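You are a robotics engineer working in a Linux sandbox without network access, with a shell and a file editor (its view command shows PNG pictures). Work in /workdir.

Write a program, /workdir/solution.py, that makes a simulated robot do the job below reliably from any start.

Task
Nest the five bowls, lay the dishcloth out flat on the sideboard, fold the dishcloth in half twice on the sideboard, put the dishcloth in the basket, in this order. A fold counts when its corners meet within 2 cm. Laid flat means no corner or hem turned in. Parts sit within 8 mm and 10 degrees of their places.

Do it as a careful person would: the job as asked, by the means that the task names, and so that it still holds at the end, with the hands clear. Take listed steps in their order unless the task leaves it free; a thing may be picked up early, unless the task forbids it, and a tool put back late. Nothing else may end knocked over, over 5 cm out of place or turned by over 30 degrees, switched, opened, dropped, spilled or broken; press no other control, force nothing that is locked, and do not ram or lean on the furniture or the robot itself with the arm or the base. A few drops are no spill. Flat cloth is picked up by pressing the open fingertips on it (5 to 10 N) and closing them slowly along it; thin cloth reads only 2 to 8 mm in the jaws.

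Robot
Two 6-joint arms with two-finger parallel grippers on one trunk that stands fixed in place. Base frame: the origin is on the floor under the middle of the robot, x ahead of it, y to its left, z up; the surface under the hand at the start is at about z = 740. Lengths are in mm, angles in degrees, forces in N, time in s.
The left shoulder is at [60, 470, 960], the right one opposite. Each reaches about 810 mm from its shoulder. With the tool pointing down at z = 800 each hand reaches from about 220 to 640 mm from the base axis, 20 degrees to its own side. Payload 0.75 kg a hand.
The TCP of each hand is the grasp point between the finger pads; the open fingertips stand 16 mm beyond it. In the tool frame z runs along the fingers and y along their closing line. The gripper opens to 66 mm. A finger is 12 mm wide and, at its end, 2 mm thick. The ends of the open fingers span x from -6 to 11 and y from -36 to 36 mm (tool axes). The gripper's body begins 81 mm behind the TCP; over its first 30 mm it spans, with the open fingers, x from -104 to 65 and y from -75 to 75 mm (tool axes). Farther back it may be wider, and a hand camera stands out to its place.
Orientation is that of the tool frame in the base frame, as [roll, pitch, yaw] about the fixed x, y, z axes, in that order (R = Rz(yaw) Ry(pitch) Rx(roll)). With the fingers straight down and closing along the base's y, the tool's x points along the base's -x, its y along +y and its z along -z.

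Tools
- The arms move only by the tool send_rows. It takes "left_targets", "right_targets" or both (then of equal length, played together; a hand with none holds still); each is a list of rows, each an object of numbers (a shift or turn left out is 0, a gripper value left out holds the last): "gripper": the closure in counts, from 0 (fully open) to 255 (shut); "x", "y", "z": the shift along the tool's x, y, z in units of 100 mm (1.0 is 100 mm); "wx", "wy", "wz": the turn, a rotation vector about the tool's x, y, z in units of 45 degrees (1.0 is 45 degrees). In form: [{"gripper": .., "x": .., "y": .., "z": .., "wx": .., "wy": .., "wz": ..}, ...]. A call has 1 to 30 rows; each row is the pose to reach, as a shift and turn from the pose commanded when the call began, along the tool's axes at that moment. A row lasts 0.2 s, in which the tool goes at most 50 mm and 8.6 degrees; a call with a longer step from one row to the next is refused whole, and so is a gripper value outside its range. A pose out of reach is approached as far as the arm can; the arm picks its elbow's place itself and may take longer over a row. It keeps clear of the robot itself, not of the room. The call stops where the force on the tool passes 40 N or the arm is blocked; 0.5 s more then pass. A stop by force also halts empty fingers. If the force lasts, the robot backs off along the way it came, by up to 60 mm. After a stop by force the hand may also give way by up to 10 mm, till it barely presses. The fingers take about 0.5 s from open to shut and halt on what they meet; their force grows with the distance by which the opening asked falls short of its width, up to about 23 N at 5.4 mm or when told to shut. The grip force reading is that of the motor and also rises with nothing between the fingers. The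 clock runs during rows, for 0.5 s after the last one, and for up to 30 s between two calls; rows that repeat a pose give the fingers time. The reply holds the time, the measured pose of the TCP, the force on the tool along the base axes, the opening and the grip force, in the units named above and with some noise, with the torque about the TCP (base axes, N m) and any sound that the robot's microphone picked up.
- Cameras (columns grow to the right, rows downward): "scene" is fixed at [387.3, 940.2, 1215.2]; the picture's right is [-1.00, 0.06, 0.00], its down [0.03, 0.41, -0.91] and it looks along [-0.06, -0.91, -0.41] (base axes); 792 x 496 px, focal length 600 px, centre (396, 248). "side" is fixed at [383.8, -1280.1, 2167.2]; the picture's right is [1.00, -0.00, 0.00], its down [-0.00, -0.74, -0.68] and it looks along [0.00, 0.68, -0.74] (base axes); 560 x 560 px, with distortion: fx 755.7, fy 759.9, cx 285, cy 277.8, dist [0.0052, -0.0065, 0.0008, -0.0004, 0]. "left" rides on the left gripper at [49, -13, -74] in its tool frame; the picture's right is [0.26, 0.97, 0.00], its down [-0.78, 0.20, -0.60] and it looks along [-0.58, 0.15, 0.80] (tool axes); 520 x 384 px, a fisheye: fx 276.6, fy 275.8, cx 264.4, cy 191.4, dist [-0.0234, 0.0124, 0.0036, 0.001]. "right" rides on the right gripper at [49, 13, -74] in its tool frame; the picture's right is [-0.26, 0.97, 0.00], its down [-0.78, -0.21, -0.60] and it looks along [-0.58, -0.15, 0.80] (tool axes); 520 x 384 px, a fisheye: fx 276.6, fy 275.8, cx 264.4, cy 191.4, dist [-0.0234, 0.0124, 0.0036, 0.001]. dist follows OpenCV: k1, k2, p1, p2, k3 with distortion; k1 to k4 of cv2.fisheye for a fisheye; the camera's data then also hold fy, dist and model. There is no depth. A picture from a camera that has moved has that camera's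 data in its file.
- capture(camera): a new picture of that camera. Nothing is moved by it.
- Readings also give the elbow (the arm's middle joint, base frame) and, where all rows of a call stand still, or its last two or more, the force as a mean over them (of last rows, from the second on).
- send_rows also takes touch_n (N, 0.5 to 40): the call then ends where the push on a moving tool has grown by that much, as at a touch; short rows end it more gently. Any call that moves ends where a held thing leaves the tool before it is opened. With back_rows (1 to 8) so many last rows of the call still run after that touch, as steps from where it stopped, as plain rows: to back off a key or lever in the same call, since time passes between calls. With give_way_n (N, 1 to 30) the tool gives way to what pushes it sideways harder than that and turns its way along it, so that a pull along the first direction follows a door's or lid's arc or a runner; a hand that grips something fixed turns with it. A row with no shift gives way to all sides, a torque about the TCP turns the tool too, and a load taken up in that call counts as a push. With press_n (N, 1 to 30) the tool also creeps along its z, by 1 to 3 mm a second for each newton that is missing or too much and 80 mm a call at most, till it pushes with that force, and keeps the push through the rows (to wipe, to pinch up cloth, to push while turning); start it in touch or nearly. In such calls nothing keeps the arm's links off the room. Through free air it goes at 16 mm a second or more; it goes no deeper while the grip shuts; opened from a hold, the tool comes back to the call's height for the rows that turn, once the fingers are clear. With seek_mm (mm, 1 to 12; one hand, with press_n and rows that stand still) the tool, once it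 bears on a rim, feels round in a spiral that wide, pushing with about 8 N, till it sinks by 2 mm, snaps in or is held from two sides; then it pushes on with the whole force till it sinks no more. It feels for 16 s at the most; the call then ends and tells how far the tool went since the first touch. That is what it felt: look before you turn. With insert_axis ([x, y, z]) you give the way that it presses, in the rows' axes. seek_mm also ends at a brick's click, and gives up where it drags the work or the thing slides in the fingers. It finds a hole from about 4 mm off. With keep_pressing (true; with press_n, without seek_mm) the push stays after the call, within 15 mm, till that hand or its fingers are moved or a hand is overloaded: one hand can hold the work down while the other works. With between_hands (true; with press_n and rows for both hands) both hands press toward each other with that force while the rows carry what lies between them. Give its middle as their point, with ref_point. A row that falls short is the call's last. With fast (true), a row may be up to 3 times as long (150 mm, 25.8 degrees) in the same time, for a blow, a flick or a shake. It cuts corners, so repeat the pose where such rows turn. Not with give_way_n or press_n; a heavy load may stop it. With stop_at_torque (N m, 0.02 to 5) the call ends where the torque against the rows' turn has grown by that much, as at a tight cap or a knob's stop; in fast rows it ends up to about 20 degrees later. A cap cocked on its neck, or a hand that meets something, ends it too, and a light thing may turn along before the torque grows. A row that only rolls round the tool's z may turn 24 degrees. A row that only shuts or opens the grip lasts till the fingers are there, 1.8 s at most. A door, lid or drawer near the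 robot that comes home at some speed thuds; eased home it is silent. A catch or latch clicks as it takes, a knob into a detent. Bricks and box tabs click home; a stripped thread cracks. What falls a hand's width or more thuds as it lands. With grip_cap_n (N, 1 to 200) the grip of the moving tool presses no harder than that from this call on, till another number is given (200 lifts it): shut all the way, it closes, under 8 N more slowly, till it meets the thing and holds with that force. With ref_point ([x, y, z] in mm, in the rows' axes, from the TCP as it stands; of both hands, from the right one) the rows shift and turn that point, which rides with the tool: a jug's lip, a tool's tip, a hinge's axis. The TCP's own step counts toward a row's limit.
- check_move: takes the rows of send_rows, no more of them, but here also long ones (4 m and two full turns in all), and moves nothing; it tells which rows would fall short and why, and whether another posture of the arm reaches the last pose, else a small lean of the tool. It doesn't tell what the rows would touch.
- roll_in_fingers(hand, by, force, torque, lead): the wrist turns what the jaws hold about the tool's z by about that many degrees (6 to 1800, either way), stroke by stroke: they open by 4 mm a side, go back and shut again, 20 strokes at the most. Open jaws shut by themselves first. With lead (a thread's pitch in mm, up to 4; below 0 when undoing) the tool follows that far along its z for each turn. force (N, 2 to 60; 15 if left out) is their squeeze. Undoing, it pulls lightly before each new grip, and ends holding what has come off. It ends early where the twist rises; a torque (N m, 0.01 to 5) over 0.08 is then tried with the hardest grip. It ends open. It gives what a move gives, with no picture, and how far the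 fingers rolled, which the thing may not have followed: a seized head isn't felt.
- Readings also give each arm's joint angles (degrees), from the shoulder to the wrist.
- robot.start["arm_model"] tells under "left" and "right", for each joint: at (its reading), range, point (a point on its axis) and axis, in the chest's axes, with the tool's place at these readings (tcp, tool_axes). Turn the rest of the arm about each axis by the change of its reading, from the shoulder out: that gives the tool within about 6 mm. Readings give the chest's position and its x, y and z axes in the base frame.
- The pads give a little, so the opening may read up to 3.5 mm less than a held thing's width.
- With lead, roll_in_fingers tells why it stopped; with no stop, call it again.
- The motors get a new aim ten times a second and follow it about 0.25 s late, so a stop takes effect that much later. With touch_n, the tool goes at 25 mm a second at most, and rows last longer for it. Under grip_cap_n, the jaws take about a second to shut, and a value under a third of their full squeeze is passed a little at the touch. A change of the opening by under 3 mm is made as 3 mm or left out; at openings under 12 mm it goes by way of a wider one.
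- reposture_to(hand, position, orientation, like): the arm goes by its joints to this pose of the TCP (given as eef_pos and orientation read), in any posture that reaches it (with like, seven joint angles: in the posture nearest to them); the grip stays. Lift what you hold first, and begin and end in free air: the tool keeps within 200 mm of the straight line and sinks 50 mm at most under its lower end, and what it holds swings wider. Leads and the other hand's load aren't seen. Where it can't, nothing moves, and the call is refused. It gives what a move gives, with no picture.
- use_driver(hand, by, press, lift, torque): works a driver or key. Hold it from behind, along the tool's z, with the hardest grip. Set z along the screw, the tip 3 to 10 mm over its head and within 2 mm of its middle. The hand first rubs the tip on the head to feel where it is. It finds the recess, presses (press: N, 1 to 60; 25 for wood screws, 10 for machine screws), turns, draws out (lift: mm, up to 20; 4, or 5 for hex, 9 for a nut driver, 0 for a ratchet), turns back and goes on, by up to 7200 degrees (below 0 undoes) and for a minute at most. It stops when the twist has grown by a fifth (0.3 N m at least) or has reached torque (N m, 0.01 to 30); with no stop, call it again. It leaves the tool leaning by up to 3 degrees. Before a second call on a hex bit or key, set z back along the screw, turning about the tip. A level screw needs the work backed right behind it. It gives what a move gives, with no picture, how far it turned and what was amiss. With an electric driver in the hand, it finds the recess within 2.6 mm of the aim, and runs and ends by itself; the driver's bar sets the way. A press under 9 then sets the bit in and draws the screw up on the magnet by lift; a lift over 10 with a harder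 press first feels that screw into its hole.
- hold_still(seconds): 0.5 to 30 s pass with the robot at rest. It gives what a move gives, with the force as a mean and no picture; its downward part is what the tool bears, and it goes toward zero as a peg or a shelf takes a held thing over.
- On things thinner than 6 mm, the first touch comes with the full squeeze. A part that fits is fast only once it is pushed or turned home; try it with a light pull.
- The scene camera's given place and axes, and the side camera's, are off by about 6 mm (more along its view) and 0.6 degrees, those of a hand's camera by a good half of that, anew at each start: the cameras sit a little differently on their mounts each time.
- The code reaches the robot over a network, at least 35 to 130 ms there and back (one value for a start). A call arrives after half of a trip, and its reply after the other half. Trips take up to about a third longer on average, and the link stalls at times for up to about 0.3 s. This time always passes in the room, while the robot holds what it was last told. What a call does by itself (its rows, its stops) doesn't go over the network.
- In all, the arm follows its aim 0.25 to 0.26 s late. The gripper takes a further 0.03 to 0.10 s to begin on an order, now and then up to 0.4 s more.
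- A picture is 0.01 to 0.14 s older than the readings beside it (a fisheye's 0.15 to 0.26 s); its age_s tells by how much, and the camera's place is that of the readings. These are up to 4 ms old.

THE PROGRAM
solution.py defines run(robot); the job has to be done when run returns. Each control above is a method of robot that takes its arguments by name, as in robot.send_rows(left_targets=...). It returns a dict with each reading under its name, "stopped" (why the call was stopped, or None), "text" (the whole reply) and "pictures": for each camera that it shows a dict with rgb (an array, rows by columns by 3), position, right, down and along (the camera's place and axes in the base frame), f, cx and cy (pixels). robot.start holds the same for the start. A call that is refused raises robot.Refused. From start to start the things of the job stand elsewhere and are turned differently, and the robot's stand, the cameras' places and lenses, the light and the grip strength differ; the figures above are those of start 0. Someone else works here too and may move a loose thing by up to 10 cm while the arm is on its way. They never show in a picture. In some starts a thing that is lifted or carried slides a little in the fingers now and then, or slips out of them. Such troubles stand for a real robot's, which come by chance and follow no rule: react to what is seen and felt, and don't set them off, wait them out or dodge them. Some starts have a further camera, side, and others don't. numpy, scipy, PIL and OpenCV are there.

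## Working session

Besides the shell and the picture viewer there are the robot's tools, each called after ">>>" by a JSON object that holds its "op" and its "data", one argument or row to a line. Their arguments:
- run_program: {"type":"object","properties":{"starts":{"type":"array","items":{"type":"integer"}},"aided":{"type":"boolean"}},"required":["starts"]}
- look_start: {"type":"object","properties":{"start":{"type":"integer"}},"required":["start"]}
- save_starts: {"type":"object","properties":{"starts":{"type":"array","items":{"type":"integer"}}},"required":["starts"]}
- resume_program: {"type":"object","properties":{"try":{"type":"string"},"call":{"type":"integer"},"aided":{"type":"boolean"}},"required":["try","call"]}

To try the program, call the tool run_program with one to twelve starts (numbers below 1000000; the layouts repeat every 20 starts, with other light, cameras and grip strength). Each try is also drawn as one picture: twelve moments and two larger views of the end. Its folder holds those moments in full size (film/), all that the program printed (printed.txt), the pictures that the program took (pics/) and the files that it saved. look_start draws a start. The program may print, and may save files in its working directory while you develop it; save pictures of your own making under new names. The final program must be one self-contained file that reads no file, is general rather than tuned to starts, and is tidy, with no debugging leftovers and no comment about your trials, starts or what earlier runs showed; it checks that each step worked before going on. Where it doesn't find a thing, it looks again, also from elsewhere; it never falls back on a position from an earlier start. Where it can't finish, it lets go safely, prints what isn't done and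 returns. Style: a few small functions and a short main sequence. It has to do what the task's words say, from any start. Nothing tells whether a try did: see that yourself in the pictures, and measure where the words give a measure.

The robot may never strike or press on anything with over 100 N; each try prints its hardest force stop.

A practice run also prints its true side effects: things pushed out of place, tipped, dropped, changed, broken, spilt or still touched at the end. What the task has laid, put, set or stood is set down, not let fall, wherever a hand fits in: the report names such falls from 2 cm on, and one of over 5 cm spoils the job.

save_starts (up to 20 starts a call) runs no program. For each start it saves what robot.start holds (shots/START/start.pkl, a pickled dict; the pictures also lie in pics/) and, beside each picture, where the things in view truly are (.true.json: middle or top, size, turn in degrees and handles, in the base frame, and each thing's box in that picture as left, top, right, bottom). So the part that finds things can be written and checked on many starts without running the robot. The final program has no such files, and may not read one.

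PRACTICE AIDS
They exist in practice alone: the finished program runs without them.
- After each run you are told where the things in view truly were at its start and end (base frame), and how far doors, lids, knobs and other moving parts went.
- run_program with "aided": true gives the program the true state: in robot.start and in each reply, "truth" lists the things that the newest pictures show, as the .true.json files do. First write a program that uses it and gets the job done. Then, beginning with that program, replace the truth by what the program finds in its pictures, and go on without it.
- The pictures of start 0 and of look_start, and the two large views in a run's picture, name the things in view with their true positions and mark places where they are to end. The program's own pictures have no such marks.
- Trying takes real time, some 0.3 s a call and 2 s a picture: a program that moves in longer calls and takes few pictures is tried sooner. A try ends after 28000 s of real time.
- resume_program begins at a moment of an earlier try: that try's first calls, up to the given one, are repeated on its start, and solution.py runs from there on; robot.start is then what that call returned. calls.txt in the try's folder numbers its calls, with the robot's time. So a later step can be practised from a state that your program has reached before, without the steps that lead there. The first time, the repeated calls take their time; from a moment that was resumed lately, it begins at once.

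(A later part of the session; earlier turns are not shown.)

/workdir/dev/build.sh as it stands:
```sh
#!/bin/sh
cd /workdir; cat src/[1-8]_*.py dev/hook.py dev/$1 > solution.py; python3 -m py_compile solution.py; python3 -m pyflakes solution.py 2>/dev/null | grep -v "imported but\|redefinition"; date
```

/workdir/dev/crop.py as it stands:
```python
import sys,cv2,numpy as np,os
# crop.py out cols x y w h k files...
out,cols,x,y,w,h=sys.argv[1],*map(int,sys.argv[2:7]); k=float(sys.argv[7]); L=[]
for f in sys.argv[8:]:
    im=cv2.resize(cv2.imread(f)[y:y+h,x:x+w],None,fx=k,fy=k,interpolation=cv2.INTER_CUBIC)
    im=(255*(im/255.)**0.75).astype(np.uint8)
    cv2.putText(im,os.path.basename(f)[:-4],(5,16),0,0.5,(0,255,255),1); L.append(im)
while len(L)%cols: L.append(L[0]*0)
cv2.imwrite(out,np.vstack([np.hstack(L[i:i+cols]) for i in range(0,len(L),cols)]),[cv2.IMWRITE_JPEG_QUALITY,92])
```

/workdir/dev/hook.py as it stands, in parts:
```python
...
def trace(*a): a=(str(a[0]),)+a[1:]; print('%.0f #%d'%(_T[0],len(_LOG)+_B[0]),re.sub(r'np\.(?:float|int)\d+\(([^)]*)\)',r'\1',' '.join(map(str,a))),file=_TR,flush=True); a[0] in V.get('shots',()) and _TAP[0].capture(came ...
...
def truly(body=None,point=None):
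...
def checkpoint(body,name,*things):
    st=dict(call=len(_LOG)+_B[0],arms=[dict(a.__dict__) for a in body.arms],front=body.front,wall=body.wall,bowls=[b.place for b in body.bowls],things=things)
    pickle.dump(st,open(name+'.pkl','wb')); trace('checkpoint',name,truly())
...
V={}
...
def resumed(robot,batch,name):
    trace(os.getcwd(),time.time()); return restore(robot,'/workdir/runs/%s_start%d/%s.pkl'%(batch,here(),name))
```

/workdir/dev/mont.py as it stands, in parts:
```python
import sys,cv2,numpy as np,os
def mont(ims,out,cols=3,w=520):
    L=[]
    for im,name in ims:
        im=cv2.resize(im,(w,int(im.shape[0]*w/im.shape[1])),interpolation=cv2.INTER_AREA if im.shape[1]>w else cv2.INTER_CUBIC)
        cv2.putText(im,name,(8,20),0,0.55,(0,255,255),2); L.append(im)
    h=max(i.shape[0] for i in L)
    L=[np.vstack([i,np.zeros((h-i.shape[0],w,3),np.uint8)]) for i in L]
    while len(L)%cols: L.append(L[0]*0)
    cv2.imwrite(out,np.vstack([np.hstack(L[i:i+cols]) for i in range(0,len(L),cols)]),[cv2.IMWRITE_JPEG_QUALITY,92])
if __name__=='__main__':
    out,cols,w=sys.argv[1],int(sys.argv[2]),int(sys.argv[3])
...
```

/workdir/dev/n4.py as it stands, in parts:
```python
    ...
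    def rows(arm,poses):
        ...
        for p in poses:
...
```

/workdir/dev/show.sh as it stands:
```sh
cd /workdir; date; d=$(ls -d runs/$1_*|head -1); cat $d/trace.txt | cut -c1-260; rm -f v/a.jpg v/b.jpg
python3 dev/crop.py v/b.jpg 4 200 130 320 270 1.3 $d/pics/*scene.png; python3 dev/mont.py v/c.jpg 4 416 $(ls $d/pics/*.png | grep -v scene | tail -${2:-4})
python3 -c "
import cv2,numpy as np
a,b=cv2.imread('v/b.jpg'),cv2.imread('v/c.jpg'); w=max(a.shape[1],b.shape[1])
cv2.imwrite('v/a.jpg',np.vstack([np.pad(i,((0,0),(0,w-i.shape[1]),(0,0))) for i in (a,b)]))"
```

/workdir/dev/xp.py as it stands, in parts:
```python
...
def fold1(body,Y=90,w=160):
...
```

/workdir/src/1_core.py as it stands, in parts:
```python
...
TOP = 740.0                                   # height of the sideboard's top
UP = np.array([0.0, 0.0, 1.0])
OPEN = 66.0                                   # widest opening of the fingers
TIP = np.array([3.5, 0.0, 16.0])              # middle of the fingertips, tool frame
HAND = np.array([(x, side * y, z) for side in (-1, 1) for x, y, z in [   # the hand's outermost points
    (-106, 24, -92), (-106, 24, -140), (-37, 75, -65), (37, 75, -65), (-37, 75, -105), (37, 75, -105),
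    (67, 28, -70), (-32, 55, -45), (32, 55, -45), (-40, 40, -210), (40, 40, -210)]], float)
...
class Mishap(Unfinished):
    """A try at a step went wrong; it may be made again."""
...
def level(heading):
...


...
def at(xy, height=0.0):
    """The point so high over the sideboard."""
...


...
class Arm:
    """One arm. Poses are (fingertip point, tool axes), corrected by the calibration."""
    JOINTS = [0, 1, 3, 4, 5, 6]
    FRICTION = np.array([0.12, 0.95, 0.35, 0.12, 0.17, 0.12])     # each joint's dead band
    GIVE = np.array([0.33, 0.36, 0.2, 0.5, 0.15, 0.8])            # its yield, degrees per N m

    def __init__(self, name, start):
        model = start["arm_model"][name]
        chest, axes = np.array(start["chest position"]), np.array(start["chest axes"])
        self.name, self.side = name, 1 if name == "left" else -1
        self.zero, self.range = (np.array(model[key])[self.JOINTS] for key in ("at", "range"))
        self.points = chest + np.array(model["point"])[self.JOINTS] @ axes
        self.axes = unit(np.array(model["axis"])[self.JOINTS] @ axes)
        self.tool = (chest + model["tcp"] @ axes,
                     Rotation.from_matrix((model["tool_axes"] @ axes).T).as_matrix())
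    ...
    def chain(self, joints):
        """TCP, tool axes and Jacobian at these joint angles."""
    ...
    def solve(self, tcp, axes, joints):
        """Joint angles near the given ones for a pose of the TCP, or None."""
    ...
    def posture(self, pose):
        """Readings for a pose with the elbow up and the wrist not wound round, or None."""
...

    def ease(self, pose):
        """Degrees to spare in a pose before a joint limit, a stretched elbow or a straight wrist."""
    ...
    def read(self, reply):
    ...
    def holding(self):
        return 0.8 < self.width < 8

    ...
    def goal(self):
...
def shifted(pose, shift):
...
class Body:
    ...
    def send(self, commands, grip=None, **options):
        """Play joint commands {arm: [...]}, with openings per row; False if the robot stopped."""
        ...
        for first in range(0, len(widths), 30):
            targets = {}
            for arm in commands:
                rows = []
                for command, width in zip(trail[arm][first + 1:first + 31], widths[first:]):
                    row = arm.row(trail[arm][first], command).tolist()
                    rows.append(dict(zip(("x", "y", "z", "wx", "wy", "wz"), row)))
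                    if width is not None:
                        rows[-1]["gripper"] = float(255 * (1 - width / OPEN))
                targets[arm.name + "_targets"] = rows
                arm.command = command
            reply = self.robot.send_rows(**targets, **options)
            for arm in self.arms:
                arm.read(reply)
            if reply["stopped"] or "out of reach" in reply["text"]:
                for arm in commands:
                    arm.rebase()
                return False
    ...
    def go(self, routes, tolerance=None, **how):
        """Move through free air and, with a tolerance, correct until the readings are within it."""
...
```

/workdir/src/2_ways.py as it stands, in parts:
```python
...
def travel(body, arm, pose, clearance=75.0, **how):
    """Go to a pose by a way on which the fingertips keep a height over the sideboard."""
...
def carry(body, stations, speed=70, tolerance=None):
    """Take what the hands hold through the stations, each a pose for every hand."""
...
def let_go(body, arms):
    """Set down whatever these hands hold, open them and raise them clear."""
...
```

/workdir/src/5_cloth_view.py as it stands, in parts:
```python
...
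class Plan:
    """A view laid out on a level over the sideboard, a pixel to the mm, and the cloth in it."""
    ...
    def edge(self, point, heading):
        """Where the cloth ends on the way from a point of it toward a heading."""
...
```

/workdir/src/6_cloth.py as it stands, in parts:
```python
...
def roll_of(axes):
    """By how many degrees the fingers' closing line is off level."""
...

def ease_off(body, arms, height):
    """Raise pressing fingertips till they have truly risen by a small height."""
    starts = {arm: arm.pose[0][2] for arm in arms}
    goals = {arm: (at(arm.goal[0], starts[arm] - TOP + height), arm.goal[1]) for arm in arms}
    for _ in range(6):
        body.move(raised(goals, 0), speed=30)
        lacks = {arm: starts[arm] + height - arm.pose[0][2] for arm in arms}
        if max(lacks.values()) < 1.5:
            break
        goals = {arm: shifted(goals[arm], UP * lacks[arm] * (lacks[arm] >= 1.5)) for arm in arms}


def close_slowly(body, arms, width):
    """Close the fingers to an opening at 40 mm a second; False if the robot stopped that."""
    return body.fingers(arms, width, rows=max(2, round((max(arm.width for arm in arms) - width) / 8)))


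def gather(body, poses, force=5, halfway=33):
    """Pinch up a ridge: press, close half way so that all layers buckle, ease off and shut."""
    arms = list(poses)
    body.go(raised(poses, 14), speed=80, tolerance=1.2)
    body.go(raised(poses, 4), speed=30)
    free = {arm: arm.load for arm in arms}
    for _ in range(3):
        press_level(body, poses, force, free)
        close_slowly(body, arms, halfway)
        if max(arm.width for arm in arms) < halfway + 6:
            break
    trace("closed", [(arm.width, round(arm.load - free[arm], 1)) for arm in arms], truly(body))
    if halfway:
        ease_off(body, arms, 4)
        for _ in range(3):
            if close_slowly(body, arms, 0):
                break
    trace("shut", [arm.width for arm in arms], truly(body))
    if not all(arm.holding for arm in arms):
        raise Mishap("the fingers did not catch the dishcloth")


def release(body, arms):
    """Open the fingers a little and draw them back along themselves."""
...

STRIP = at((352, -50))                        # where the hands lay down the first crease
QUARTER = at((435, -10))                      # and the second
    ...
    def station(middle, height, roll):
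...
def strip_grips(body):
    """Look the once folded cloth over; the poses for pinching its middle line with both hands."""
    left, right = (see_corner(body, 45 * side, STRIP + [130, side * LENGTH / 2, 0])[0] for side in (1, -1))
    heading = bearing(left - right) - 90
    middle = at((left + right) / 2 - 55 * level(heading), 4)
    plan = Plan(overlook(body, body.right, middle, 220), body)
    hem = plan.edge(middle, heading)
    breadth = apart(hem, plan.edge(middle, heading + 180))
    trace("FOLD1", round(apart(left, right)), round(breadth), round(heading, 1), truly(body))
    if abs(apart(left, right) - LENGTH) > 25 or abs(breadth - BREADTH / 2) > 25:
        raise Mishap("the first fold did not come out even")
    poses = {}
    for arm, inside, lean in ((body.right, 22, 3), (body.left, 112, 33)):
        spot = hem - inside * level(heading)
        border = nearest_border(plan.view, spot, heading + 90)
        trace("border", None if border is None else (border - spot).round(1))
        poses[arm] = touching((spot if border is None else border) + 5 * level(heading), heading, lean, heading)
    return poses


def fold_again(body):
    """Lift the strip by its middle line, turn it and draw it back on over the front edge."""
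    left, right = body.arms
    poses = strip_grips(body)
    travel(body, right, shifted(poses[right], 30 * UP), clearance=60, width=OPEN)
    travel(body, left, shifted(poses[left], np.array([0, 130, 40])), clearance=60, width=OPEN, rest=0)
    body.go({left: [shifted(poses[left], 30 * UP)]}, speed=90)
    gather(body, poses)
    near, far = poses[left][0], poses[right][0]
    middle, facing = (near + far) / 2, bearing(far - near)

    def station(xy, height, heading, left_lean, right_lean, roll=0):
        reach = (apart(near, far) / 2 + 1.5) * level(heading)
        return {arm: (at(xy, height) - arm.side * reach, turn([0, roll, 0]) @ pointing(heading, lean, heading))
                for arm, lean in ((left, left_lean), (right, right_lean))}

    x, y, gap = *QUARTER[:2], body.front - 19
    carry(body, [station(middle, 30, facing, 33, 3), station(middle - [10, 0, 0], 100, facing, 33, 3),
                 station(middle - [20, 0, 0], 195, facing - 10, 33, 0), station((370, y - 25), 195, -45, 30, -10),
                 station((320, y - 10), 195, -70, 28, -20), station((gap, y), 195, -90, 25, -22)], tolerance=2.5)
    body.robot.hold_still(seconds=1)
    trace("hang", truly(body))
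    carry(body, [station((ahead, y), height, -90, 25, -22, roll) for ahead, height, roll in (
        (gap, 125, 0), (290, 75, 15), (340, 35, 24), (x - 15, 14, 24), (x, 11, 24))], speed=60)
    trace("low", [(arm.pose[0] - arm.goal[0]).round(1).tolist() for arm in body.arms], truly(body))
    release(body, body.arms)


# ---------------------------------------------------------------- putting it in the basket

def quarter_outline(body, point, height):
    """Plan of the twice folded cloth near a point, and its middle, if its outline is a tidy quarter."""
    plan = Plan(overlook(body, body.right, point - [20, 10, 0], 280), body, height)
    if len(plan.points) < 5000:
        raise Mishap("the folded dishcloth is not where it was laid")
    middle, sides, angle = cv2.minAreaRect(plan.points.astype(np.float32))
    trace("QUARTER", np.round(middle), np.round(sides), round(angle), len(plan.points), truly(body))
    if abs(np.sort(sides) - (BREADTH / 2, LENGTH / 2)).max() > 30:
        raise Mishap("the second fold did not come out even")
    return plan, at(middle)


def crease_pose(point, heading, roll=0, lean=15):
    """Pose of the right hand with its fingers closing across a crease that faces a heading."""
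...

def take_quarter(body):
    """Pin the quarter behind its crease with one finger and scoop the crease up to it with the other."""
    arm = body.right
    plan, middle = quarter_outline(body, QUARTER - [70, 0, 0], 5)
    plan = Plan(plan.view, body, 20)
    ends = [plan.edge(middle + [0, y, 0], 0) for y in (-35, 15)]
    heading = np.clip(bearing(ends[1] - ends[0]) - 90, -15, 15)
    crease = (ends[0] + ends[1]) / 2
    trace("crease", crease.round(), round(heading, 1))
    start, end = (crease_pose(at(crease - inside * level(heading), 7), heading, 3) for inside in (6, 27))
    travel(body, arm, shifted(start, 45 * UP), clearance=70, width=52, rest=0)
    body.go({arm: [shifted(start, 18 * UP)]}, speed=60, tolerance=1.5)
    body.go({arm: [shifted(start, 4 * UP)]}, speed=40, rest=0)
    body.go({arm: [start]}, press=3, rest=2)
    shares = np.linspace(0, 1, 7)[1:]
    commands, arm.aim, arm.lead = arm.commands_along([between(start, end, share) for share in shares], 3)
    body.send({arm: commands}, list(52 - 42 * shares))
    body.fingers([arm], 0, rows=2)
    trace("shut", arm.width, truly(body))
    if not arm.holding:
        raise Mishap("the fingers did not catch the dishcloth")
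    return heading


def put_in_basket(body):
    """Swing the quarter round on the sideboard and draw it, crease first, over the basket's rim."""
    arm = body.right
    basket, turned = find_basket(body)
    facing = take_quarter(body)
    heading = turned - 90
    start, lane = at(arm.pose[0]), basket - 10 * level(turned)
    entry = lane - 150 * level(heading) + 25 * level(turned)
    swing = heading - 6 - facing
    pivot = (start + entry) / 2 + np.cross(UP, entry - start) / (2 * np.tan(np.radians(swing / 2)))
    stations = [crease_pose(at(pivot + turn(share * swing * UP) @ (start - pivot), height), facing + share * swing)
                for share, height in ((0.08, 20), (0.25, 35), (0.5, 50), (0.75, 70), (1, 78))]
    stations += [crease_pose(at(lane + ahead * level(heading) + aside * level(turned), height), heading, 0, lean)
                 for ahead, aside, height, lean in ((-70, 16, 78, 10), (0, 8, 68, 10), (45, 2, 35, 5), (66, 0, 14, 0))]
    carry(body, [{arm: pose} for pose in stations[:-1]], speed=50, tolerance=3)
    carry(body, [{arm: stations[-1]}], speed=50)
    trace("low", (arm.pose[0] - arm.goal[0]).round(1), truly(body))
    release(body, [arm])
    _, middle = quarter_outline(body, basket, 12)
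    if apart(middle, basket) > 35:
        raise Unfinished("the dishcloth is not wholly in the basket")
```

```bash
cd /workdir; cp -r src src_070; python3 - <<'EOF'
import re
p='src/1_core.py'; s=open(p).read()
s=s.replace('''    GIVE = np.array([0.33, 0.36, 0.2, 0.5, 0.15, 0.8])            # its yield, degrees per N m
''','''    GIVE = np.array([0.33, 0.36, 0.2, 0.5, 0.15, 0.8])            # its yield, degrees per N m
    asked = OPEN                                                  # the opening last asked for
''')
s=s.replace("return 0.8 < self.width < 8","return self.asked == 0 and 0.8 < self.width < 16")
s=s.replace('''                        rows[-1]["gripper"] = float(255 * (1 - width / OPEN))
''','''                        rows[-1]["gripper"], arm.asked = float(255 * (1 - width / OPEN)), width
''')
open(p,'w').write(s)

p='src/6_cloth.py'; s=open(p).read()
a=s.index('def ease_off'); b=s.index('def close_slowly')
s=s[:a]+'''def ease_off(body, arms, height):
    """Raise pressing fingertips by a small height, with the elbow: the shoulder moves only in jerks."""
    goals = {arm: arm.pose[0][2] + height for arm in arms}
    for arm in arms:
        arm.aim, arm.lead = arm.joints, np.zeros(6)
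    for _ in range(7):
        lacks = {arm: goals[arm] - arm.pose[0][2] for arm in arms}
        trace("ease", [(round(height - lacks[arm], 1), round(roll_of(arm.pose[1]), 1)) for arm in arms])
        if max(lacks.values()) < 0.7:
            break
        for arm in arms:
            if lacks[arm] >= 0.7:
                jacobian = arm.chain(arm.joints + arm.offset)[2][2:, 2:]
                arm.aim = arm.aim + np.r_[0, 0, np.linalg.solve(jacobian, [min(lacks[arm], 2), 0, 0, 0])]
        body.send({arm: [arm.aim + arm.sag] * 2 for arm in arms})


'''+s[b:]
s=s.replace("ease_off(body, arms, 4)","ease_off(body, arms, V['rise'])")
s=s.replace("def gather(body, poses, force=5, halfway=33):","def gather(body, poses, force, halfway):")
s=s.replace("    gather(body, poses)\n","    gather(body, poses, 5, V['half'])\n")
s=s.replace("STRIP = at((352, -50))","STRIP = at((338, -50))")
s=s.replace("((body.right, 22, 3), (body.left, 112, 33))","((body.right, 22, 0), (body.left, 112, 33))")
a=s.index("    carry(body, [station(middle, 30, facing"); b=s.index("# ---------------------------------------------------------------- putting it")
s=s[:a]+'''    carry(body, [station(middle, 30, facing, 33, 0), station(middle - [20, 0, 0], 100, facing, 33, 0),
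                 station(middle - [45, 10, 0], 195, facing - 10, 33, -2), station((355, y - 25), 195, -45, 30, -10),
                 station((320, y - 10), 195, -70, 28, -20), station((gap, y), 195, -90, 25, -22)], tolerance=2.5)
    body.robot.hold_still(seconds=1)
    trace("hang", truly(body))
    carry(body, [station((ahead, y), height, -90, 25, -22, roll) for ahead, height, roll in (
        (gap, 125, 0), (290, 75, 15), (340, 35, 24), (x - 30, 16, 20))], speed=60)
    carry(body, [station((x, y), 11, -90, 25, -22, 5)], speed=40, tolerance=2)
    trace("low", [(arm.pose[0] - arm.goal[0]).round(1).tolist() for arm in body.arms], truly(body))
    release(body, body.arms)


'''+s[b:]
a=s.index("def take_quarter"); b=s.index("def put_in_basket")
s=s[:a]+'''def take_quarter(body):
    """Take the quarter by the faces of the ridge that stands along its crease; the crease's heading."""
    arm = body.right
    plan, middle, angle = quarter_outline(body, QUARTER - [70, 0, 0], 5)
    heading = (angle + 45) % 90 - 45
    crease = Plan(plan.view, body, 24).edge(middle, heading) - 6 * level(heading)
    trace("crease", crease.round(), round(heading, 1))
    pose = crease_pose(at(crease, 11), heading, 8)
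    travel(body, arm, shifted(pose, 45 * UP), clearance=70, width=40, rest=0)
    body.go({arm: [shifted(pose, 22 * UP)]}, speed=60, tolerance=1.5)
    body.go({arm: [pose]}, speed=40, tolerance=1.5)
    trace("over", (arm.pose[0] - arm.goal[0]).round(1), truly(body))
    for _ in range(3):
        if close_slowly(body, [arm], 0):
            break
    trace("shut", arm.width, truly(body))
    if not arm.holding:
        raise Mishap("the fingers did not catch the dishcloth")
    return heading


'''+s[b:]
s=s.replace("    return plan, at(middle)\n","    return plan, at(middle), angle\n").replace("    _, middle = quarter_outline(body, basket, 12)","    middle = quarter_outline(body, basket, 12)[1]")
open(p,'w').write(s)
EOF
cat > dev/n6.py <<'EOF'
def vary(robot):
    V.update(rise=3,half=33,shots=('hang','low','FOLD1','QUARTER','shut','over'))
def main(robot):
    body,_=resumed(robot,'070','fold1')
    try:
        fold_again(body); checkpoint(body,'fold2'); put_in_basket(body)
    except Unfinished as why: trace('UNFINISHED',why)
    let_go(body,body.arms)
EOF
sh dev/build.sh n6.py; grep -h "FOLD1" runs/070_start115/trace.txt
```

```text
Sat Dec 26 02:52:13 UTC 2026
52 #35 [[0.8, -0.1, 0.1, -2.6, 0.7, -1.6], [0.5, -0.3, 0.3, -1.2, 0.2, 4.0]] 248.5 641.2 {'w1': 41, 'f1': 9, 'half1': 0, 'rise': [11, 13, 7, 9], 'shots': ('hang', 'low', 'FOLD1', 'QUARTER')}
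375 #256 FOLD1 358 144 -0.8 | GAPS [6, -3, 1] [2, 3, 1] NL [474, 135, 741] NR [475, -225, 741] top 757 open 0.51
```

>>> {"op": "resume_program", "data": {
  "try": "070_start115",
  "call": 249,
  "aided": true
}}

```text
start 115: the program ran to its end; ended at 452 s after 57 calls; force stops 0; side effects: none; picture: runs/077_start115/film.png
truly, at the start (base frame, mm): blue prep bowl middle [358.0, 226.0, 765.0], turned -93.0 degrees; green prep bowl middle [552.0, 358.0, 763.0], turned -93.0 degrees; yellow prep bowl middle [417.0, 358.0, 761.0], turned -78.0 degrees; orange prep bowl middle [481.0, 238.0, 759.0], turned -82.0 degrees; red prep bowl middle [537.0, 131.0, 757.0], turned -105.0 degrees; dishcloth middle [417.0, -28.0, 753.0], its own corners [[337.0, 77.0, 741.0], [332.0, -116.0, 741.0], [520.0, -131.0, 751.0], [513.0, 60.0, 741.0]], 40% lying open; sideboard top [448.0, -30.0, 740.0], turned 90.0 degrees; cloth basket top [440.0, -355.0, 744.0], turned -90.0 degrees; basket middle [440.0, -355.0, 762.0], turned -90.0 degrees
truly, at the end (base frame, mm): blue prep bowl middle [359.0, 317.0, 765.0], turned -94.0 degrees; green prep bowl middle [360.0, 319.0, 767.0], turned -97.0 degrees; yellow prep bowl middle [358.0, 318.0, 769.0], turned -82.0 degrees; orange prep bowl middle [359.0, 321.0, 771.0], turned -55.0 degrees; red prep bowl middle [360.0, 319.0, 773.0], turned -170.0 degrees; dishcloth middle [382.0, 14.0, 751.0], its own corners [[354.0, -49.0, 741.0], [285.0, -49.0, 741.0], [295.0, -51.0, 743.0], [336.0, -48.0, 743.0]], 26% lying open; sideboard top [448.0, -30.0, 740.0], turned 90.0 degrees; cloth basket top [440.0, -355.0, 744.0], turned -90.0 degrees; basket middle [440.0, -355.0, 762.0], turned -90.0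 degrees
```

```bash
cd /workdir; sh dev/show.sh 077 4
```

```text
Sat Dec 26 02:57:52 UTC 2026
0 #0 /workdir/runs/077_start115 1798253563.49529
366 #251 corner 45 [468. 130.] [478. 134.] True err3 [-2, 2]
370 #253 corner -45 [ 468. -230.] [ 474. -225.] True err1 [-1, 0]
374 #256 FOLD1 358 144 -0.6 | GAPS [6, -3, 1] [2, 3, 1] NL [474, 135, 741] NR [475, -225, 741] top 757 open 0.51
374 #257 border [0.  2.4 0. ]
374 #257 border [-0.  -3.2  0. ]
389 #268 press [([-1.3, -0.9, -0.7], 6.1, -0.12), ([0.7, -0.9, 0.3], 4.4, -0.04)]
391 #269 closed [(31.5, 6.7), (31.2, 3.9)] | GAPS [2, -3, 1] [1, 2, 1] NL [478, 119, 741] NR [478, -206, 741] top 764 open 0.47
391 #269 ease [(0.0, -0.1), (0.0, -0.2)]
393 #270 ease [(2.7, 0.1), (1.3, -0.1)]
394 #271 ease [(2.5, 0.1), (3.3, -0.0)]
401 #272 shut [2.8, 2.5] | GAPS [-4, -8, 2] [2, 7, 1] NL [476, 119, 741] NR [478, -200, 741] top 764 open 0.43
415 #282 hang | SPREAD 43.1 at [240, -39, 779] [[12, -5, -10], [-9, 1, -7], [-21, 10, 4], [18, -6, 13]] top 951 open 0.12
427 #291 low [[-0.4, -0.5, 0.6], [0.3, 1.6, 0.7]] | SPREAD 68.4 at [314, -45, 743] [[34, -7, -2], [-34, 0, -2], [-18, 10, 3], [17, -4, 0]] top 793 open 0.23
430 #294 checkpoint fold2 | SPREAD 69.0 at [318, -48, 742] [[36, -2, -1], [-33, -2, -1], [-20, 4, 2], [18, 0, 1]] top 783 open 0.25
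434 #296 basket (array([ 437., -358.,  740.]), 0)
441 #299 QUARTER [383.  13.] [138. 207.] 88 22931 | SPREAD 69.0 at [318, -48, 742] [[36, -2, -1], [-33, -2, -1], [-20, 4, 2], [18, 0, 1]] top 783 open 0.25
441 #300 crease [459.  10. 740.] -2.1
448 #303 !! send_rows right hand out of reach, approached as far as the arm can: row 1 (row 1: joint 2 at its end (1 is at the shoulder); short by 6.0 mm and 1.0 degrees)
449 #304 !! send_rows right hand out of reach, approached as far as the arm can: row 1 (row 1: joint 2 at its end (1 is at the shoulder); short by 7.0 mm and 0.0 degrees)
449 #304 UNFINISHED an arm was stopped on its way
```

View /workdir/v/a.jpg

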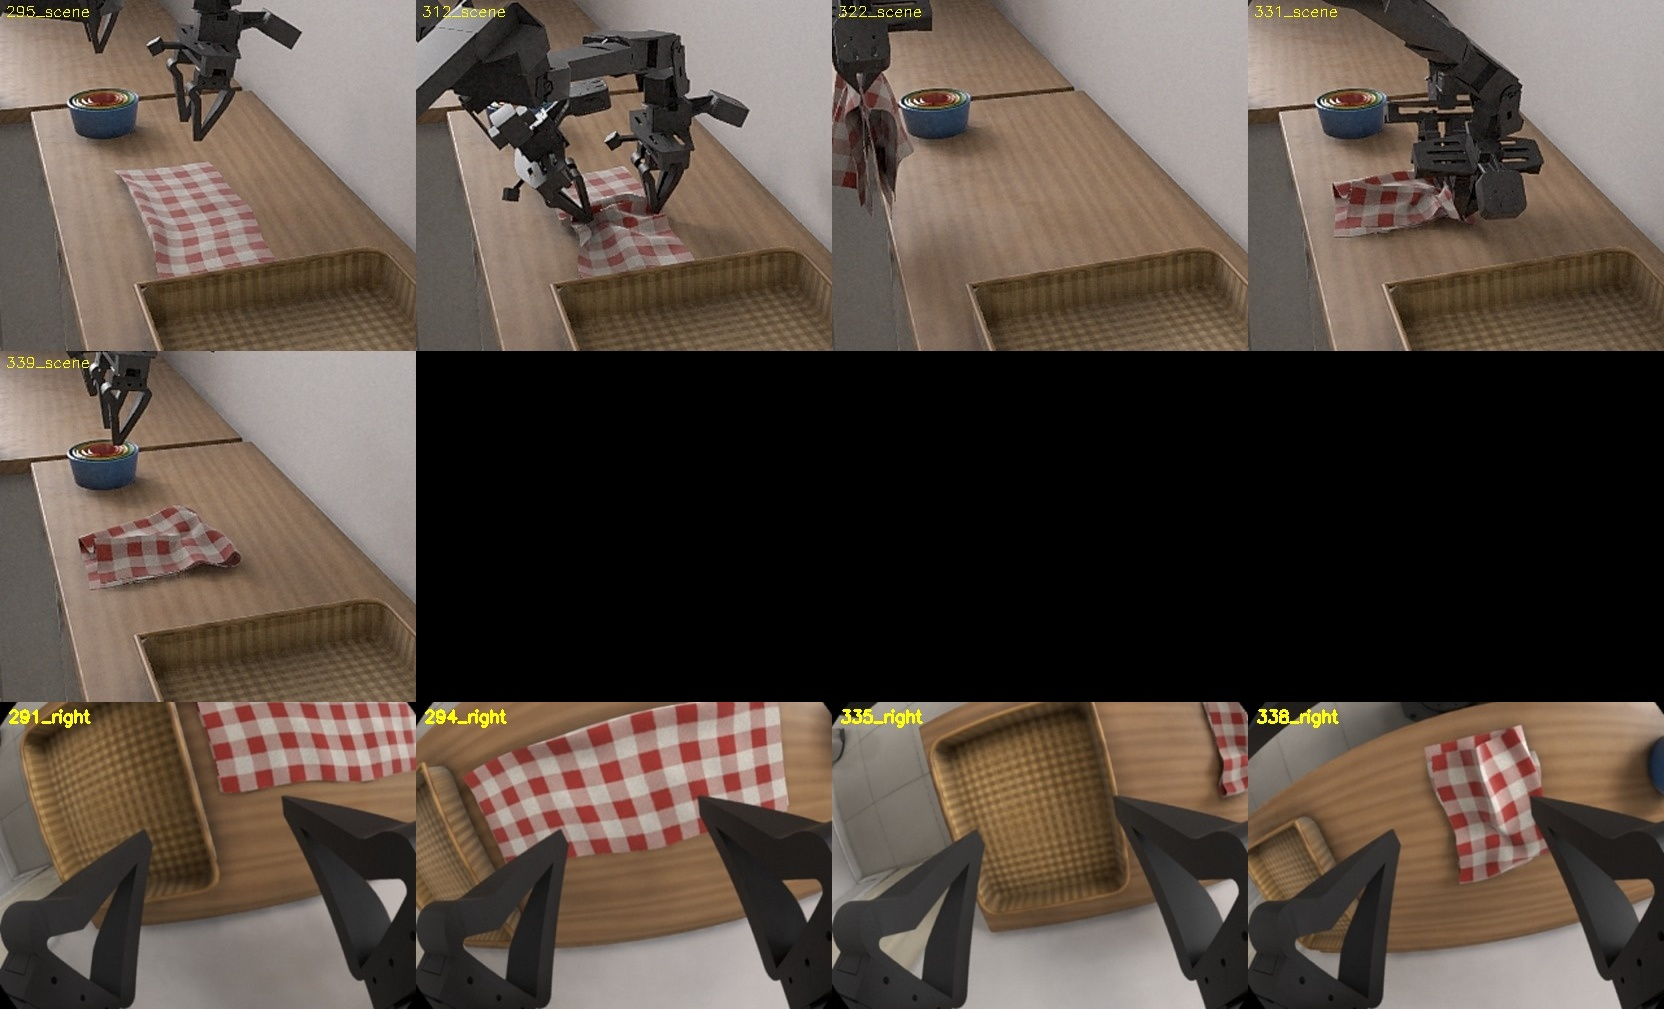

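```bash
cd /workdir
cd dev; cat load.py; cat > t7.py <<'EOF'
from load import *
import pickle
st=pickle.load(open('/workdir/runs/070_start115/fold1.pkl','rb')); arms={}
for dd in st['arms']:
    a=Arm.__new__(Arm); a.__dict__.update(dd); arms[a.name]=a
R,L=arms['right'],arms['left']; print(R.range)
def flank(apex,heading,lam,beta,flip):
    out=level(heading); left=level(heading+90)
    s=np.sin(np.radians(beta))*left-np.cos(np.radians(beta))*UP; n=np.cos(np.radians(beta))*left+np.sin(np.radians(beta))*UP
    d=np.cos(np.radians(lam))*s-np.sin(np.radians(lam))*out
    n=n*flip
    return apex-18*out+27*s,np.column_stack([np.cross(n,d),n,d])
def low(p): return (p[0]+(HAND-TIP)@p[1].T)[:,2].min()-TOP
for xy,h in (((435,-45),0),((430,-65),-10),((425,-80),-20),((420,-100),-30),((460,-60),-20)):
  for lam,beta in ((45,25),(40,25),(40,15),(50,15)):
    o=[]
    for flip in (1,-1):
        p=flank(at(xy,44),h,lam,beta,flip); q=shifted(p,35*level(h)+16*level(h+90))
        j=R.posture(q); o.append((round(R.ease(p)),round(R.ease(q)),round(low(p)),None if j is None else j.round().astype(int).tolist()))
    print(xy,h,lam,beta,o)
EOF
python3 t7.py
```

```text
import glob,pickle,json,sys,time
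for f in sorted(glob.glob('/workdir/src/[1-6]_*.py')): exec(compile(open(f).read(),f,'exec'))
np.set_printoptions(linewidth=200,suppress=True)
from geo import truth,start
from mont import mont
def trace(*a): print(*a)
class Fake:
    def __init__(s,st): s.start=st
[[-175.  175.]
 [-104.   70.]
 [   2.  178.]
 [-175.  175.]
 [-105.  126.]
 [-175.  175.]]
(435, -45) 0 45 25 [(-90, -90, 8, None), (-90, -90, 17, None)]
(435, -45) 0 40 25 [(-90, -90, 18, None), (-90, -90, 22, None)]
(435, -45) 0 40 15 [(-90, -90, 24, None), (-90, -90, 31, None)]
(435, -45) 0 50 15 [(-90, -90, -2, None), (-90, -90, 17, None)]
(430, -65) -10 45 25 [(-10, -90, 8, None), (-6, -90, 17, None)]
(430, -65) -10 40 25 [(-2, -90, 18, None), (0, -90, 22, None)]
(430, -65) -10 40 15 [(-8, -90, 24, None), (-5, -90, 31, None)]
(430, -65) -10 50 15 [(-90, -90, -2, None), (-90, -90, 17, None)]
(425, -80) -20 45 25 [(3, -9, 8, [30, 76, 30, 49, 92, 30]), (5, -6, 17, [30, 73, 35, 48, 90, -152])]
(425, -80) -20 40 25 [(7, -2, 18, [30, 69, 42, 46, 84, 26]), (9, 0, 22, [31, 67, 46, 46, 83, -154])]
(425, -80) -20 40 15 [(4, -9, 24, [32, 76, 27, 40, 94, 40]), (6, -5, 31, [32, 72, 32, 40, 92, -141])]
(425, -80) -20 50 15 [(-6, -90, -2, None), (-4, -90, 17, None)]
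(420, -100) -30 45 25 [(11, 4, 8, [27, 63, 58, 52, 78, 23]), (10, 6, 17, [27, 61, 60, 52, 77, -157])]
(420, -100) -30 40 25 [(14, 8, 18, [28, 59, 64, 50, 71, 23]), (10, 10, 22, [28, 57, 66, 51, 71, -158])]
(420, -100) -30 40 15 [(12, 5, 24, [29, 62, 55, 43, 79, 35]), (13, 7, 31, [29, 60, 57, 43, 78, -145])]
(420, -100) -30 50 15 [(5, -3, -2, [27, 70, 42, 49, 90, 37]), (6, -2, 17, [27, 69, 45, 49, 89, -144])]
(460, -60) -20 45 25 [(-13, -90, 8, None), (-9, -90, 17, None)]
(460, -60) -20 40 25 [(-4, -90, 18, None), (-2, -90, 22, None)]
(460, -60) -20 40 15 [(-90, -90, 24, None), (-9, -90, 31, None)]
(460, -60) -20 50 15 [(-90, -90, -2, None), (-90, -90, 17, None)]
```

```bash
cd /workdir; cat dev/n3.py; ls runs | grep 073; d=$(ls -d runs/073_* | head -1); cut -c1-200 $d/trace.txt; ls $d/pics | tail -12; python3 dev/crop.py v/a.jpg 3 230 150 260 220 2.2 $d/pics/*scene.png
```

```text
def vary(robot): V['shots']=('tent','shut','up','hang','low')
def stroke(body, arm, pose, width, force=5, slide=np.zeros(3)):
    poses={arm:pose}
    body.go({arm:[shifted(pose,slide+20*UP)]},speed=80,tolerance=1.2)
    free={arm:arm.load}
    body.go(raised(poses,4),speed=30)
    for _ in range(3):
        press_level(body,poses,force,free)
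        close_slowly(body,[arm],width)
        if arm.width<width+8: break
def main(robot):
    body,_=resumed(robot,'070','fold1')
    left,right=body.arms
    poses=strip_grips(body)
    far,near=poses[right][0],poses[left][0]
    heading=0
    far=at(far,4)-[5,0,0]; hem=far+[22,0,0]
    P=touching(far,0,3,0)
    travel(body,right,shifted(P,30*UP),clearance=60,width=OPEN)
    stroke(body,right,P,42)
    body.go({right:[shifted(right.goal,35*UP)]},speed=60,rest=0)
    travel(body,right,(at((430,-190),90),pointing(90,25,90)),rest=1)
    body.look(right)
    trace('tent',truly(body))
    near=at((hem[0]-131,near[1]),4)
    P=touching(near,0,18,0)
    travel(body,left,shifted(P,40*UP),clearance=60,width=56)
    body.look(left)
    stroke(body,left,P,0,7,np.array([5,0,0]))
    trace('shut',left.width,truly(body))
    body.look(left); body.look(right)
    for h,lean in ((30,28),(55,38)):
        carry(body,[{left:(at(near,h),pointing(0,lean,0))}],speed=50,tolerance=2)
        trace('up',left.width,truly(body))
        body.look(right)
    P=(at(hem-[38,0,0],9),turn([8,0,0])@pointing(0,0,0))
    travel(body,right,shifted(P,np.array([25,-30,50])),clearance=60,width=OPEN)
    body.look(right)
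    body.go({right:[shifted(P,np.array([10,0,35])),P]},speed=50,tolerance=1.5)
    body.look(right)
    close_slowly(body,[right],0)
    trace('shut',right.width,truly(body))
    body.look(right)
    far=P[0]
    for h in (60,120):
        carry(body,[{left:(at(near-[h/6,0,0],h+25),pointing(0,35,0)),right:(at(far+[5-h/6,0,0],h),turn([8,0,0])@pointing(0,5,0))}],speed=50)
        trace('up',left.width,right.width,truly(body))
    carry(body,[{left:(at(near-[35,0,0],190),turn([-8,0,0])@pointing(0,35,0)),right:(at(far+[-30,0,0],170),turn([12,0,0])@pointing(0,5,0))}],speed=50)
    trace('up',left.width,right.width,truly(body))
    body.look(right); body.look(left)
073_start115
0 #0 /workdir/runs/073_start115 1798252070.244079
366 #251 corner 45 [482. 130.] [479. 133.] True err3 [-1, 1]
370 #253 corner -45 [ 482. -230.] [ 474. -225.] True err1 [-1, 0]
375 #256 FOLD1 358 143 -0.9 | GAPS [6, -3, 1] [2, 3, 1] NL [474, 135, 741] NR [475, -225, 741] top 757 open 0.51
375 #256 border [0.  2.8 0. ]
375 #256 border [-0.1 -3.3  0. ]
382 #262 press [([-0.9, -0.1, -0.5], 11.2, -0.27)]
389 #266 tent | GAPS [4, -2, 1] [2, 3, 1] NL [489, 119, 741] NR [488, -208, 741] top 764 open 0.49
397 #273 press [([0.9, -0.9, -0.2], 7.6, -0.24)]
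404 #274 shut 7.2 | GAPS [-7, -7, 2] [-1, 8, 2] NL [461, 121, 741] NR [463, -207, 741] top 777 open 0.44
408 #280 up 3.5 | GAPS [-7, -8, 2] [0, 9, 2] NL [462, 119, 741] NR [457, -201, 741] top 798 open 0.43
410 #284 up 3.5 | GAPS [-7, -8, 2] [-1, 9, 2] NL [465, 105, 741] NR [455, -188, 741] top 825 open 0.40
426 #292 shut 4.2 | GAPS [-7, -13, 2] [0, 13, 2] NL [481, 74, 741] NR [465, -163, 741] top 824 open 0.34
428 #295 up 3.5 3.0 | GAPS [-14, -4, 2] [-1, 13, 2] NL [495, 35, 741] NR [463, -145, 741] top 855 open 0.30
431 #297 up 3.5 3.0 | SPREAD 67.5 at [450, -56, 744] [[18, 28, -4], [-11, -32, -4], [-12, -24, 4], [4, 28, 2]] top 915 open 0.15
433 #299 up 3.5 3.0 | SPREAD 34.0 at [432, -57, 787] [[16, -4, -9], [-9, -3, -8], [-7, -13, 10], [1, 20, 8]] top 965 open 0.12
333_right.json
333_right.png
335_scene.json
335_scene.png
337_scene.json
337_scene.png
339_scene.json
339_scene.png
340_right.json
340_right.png
341_left.json
341_left.png
```

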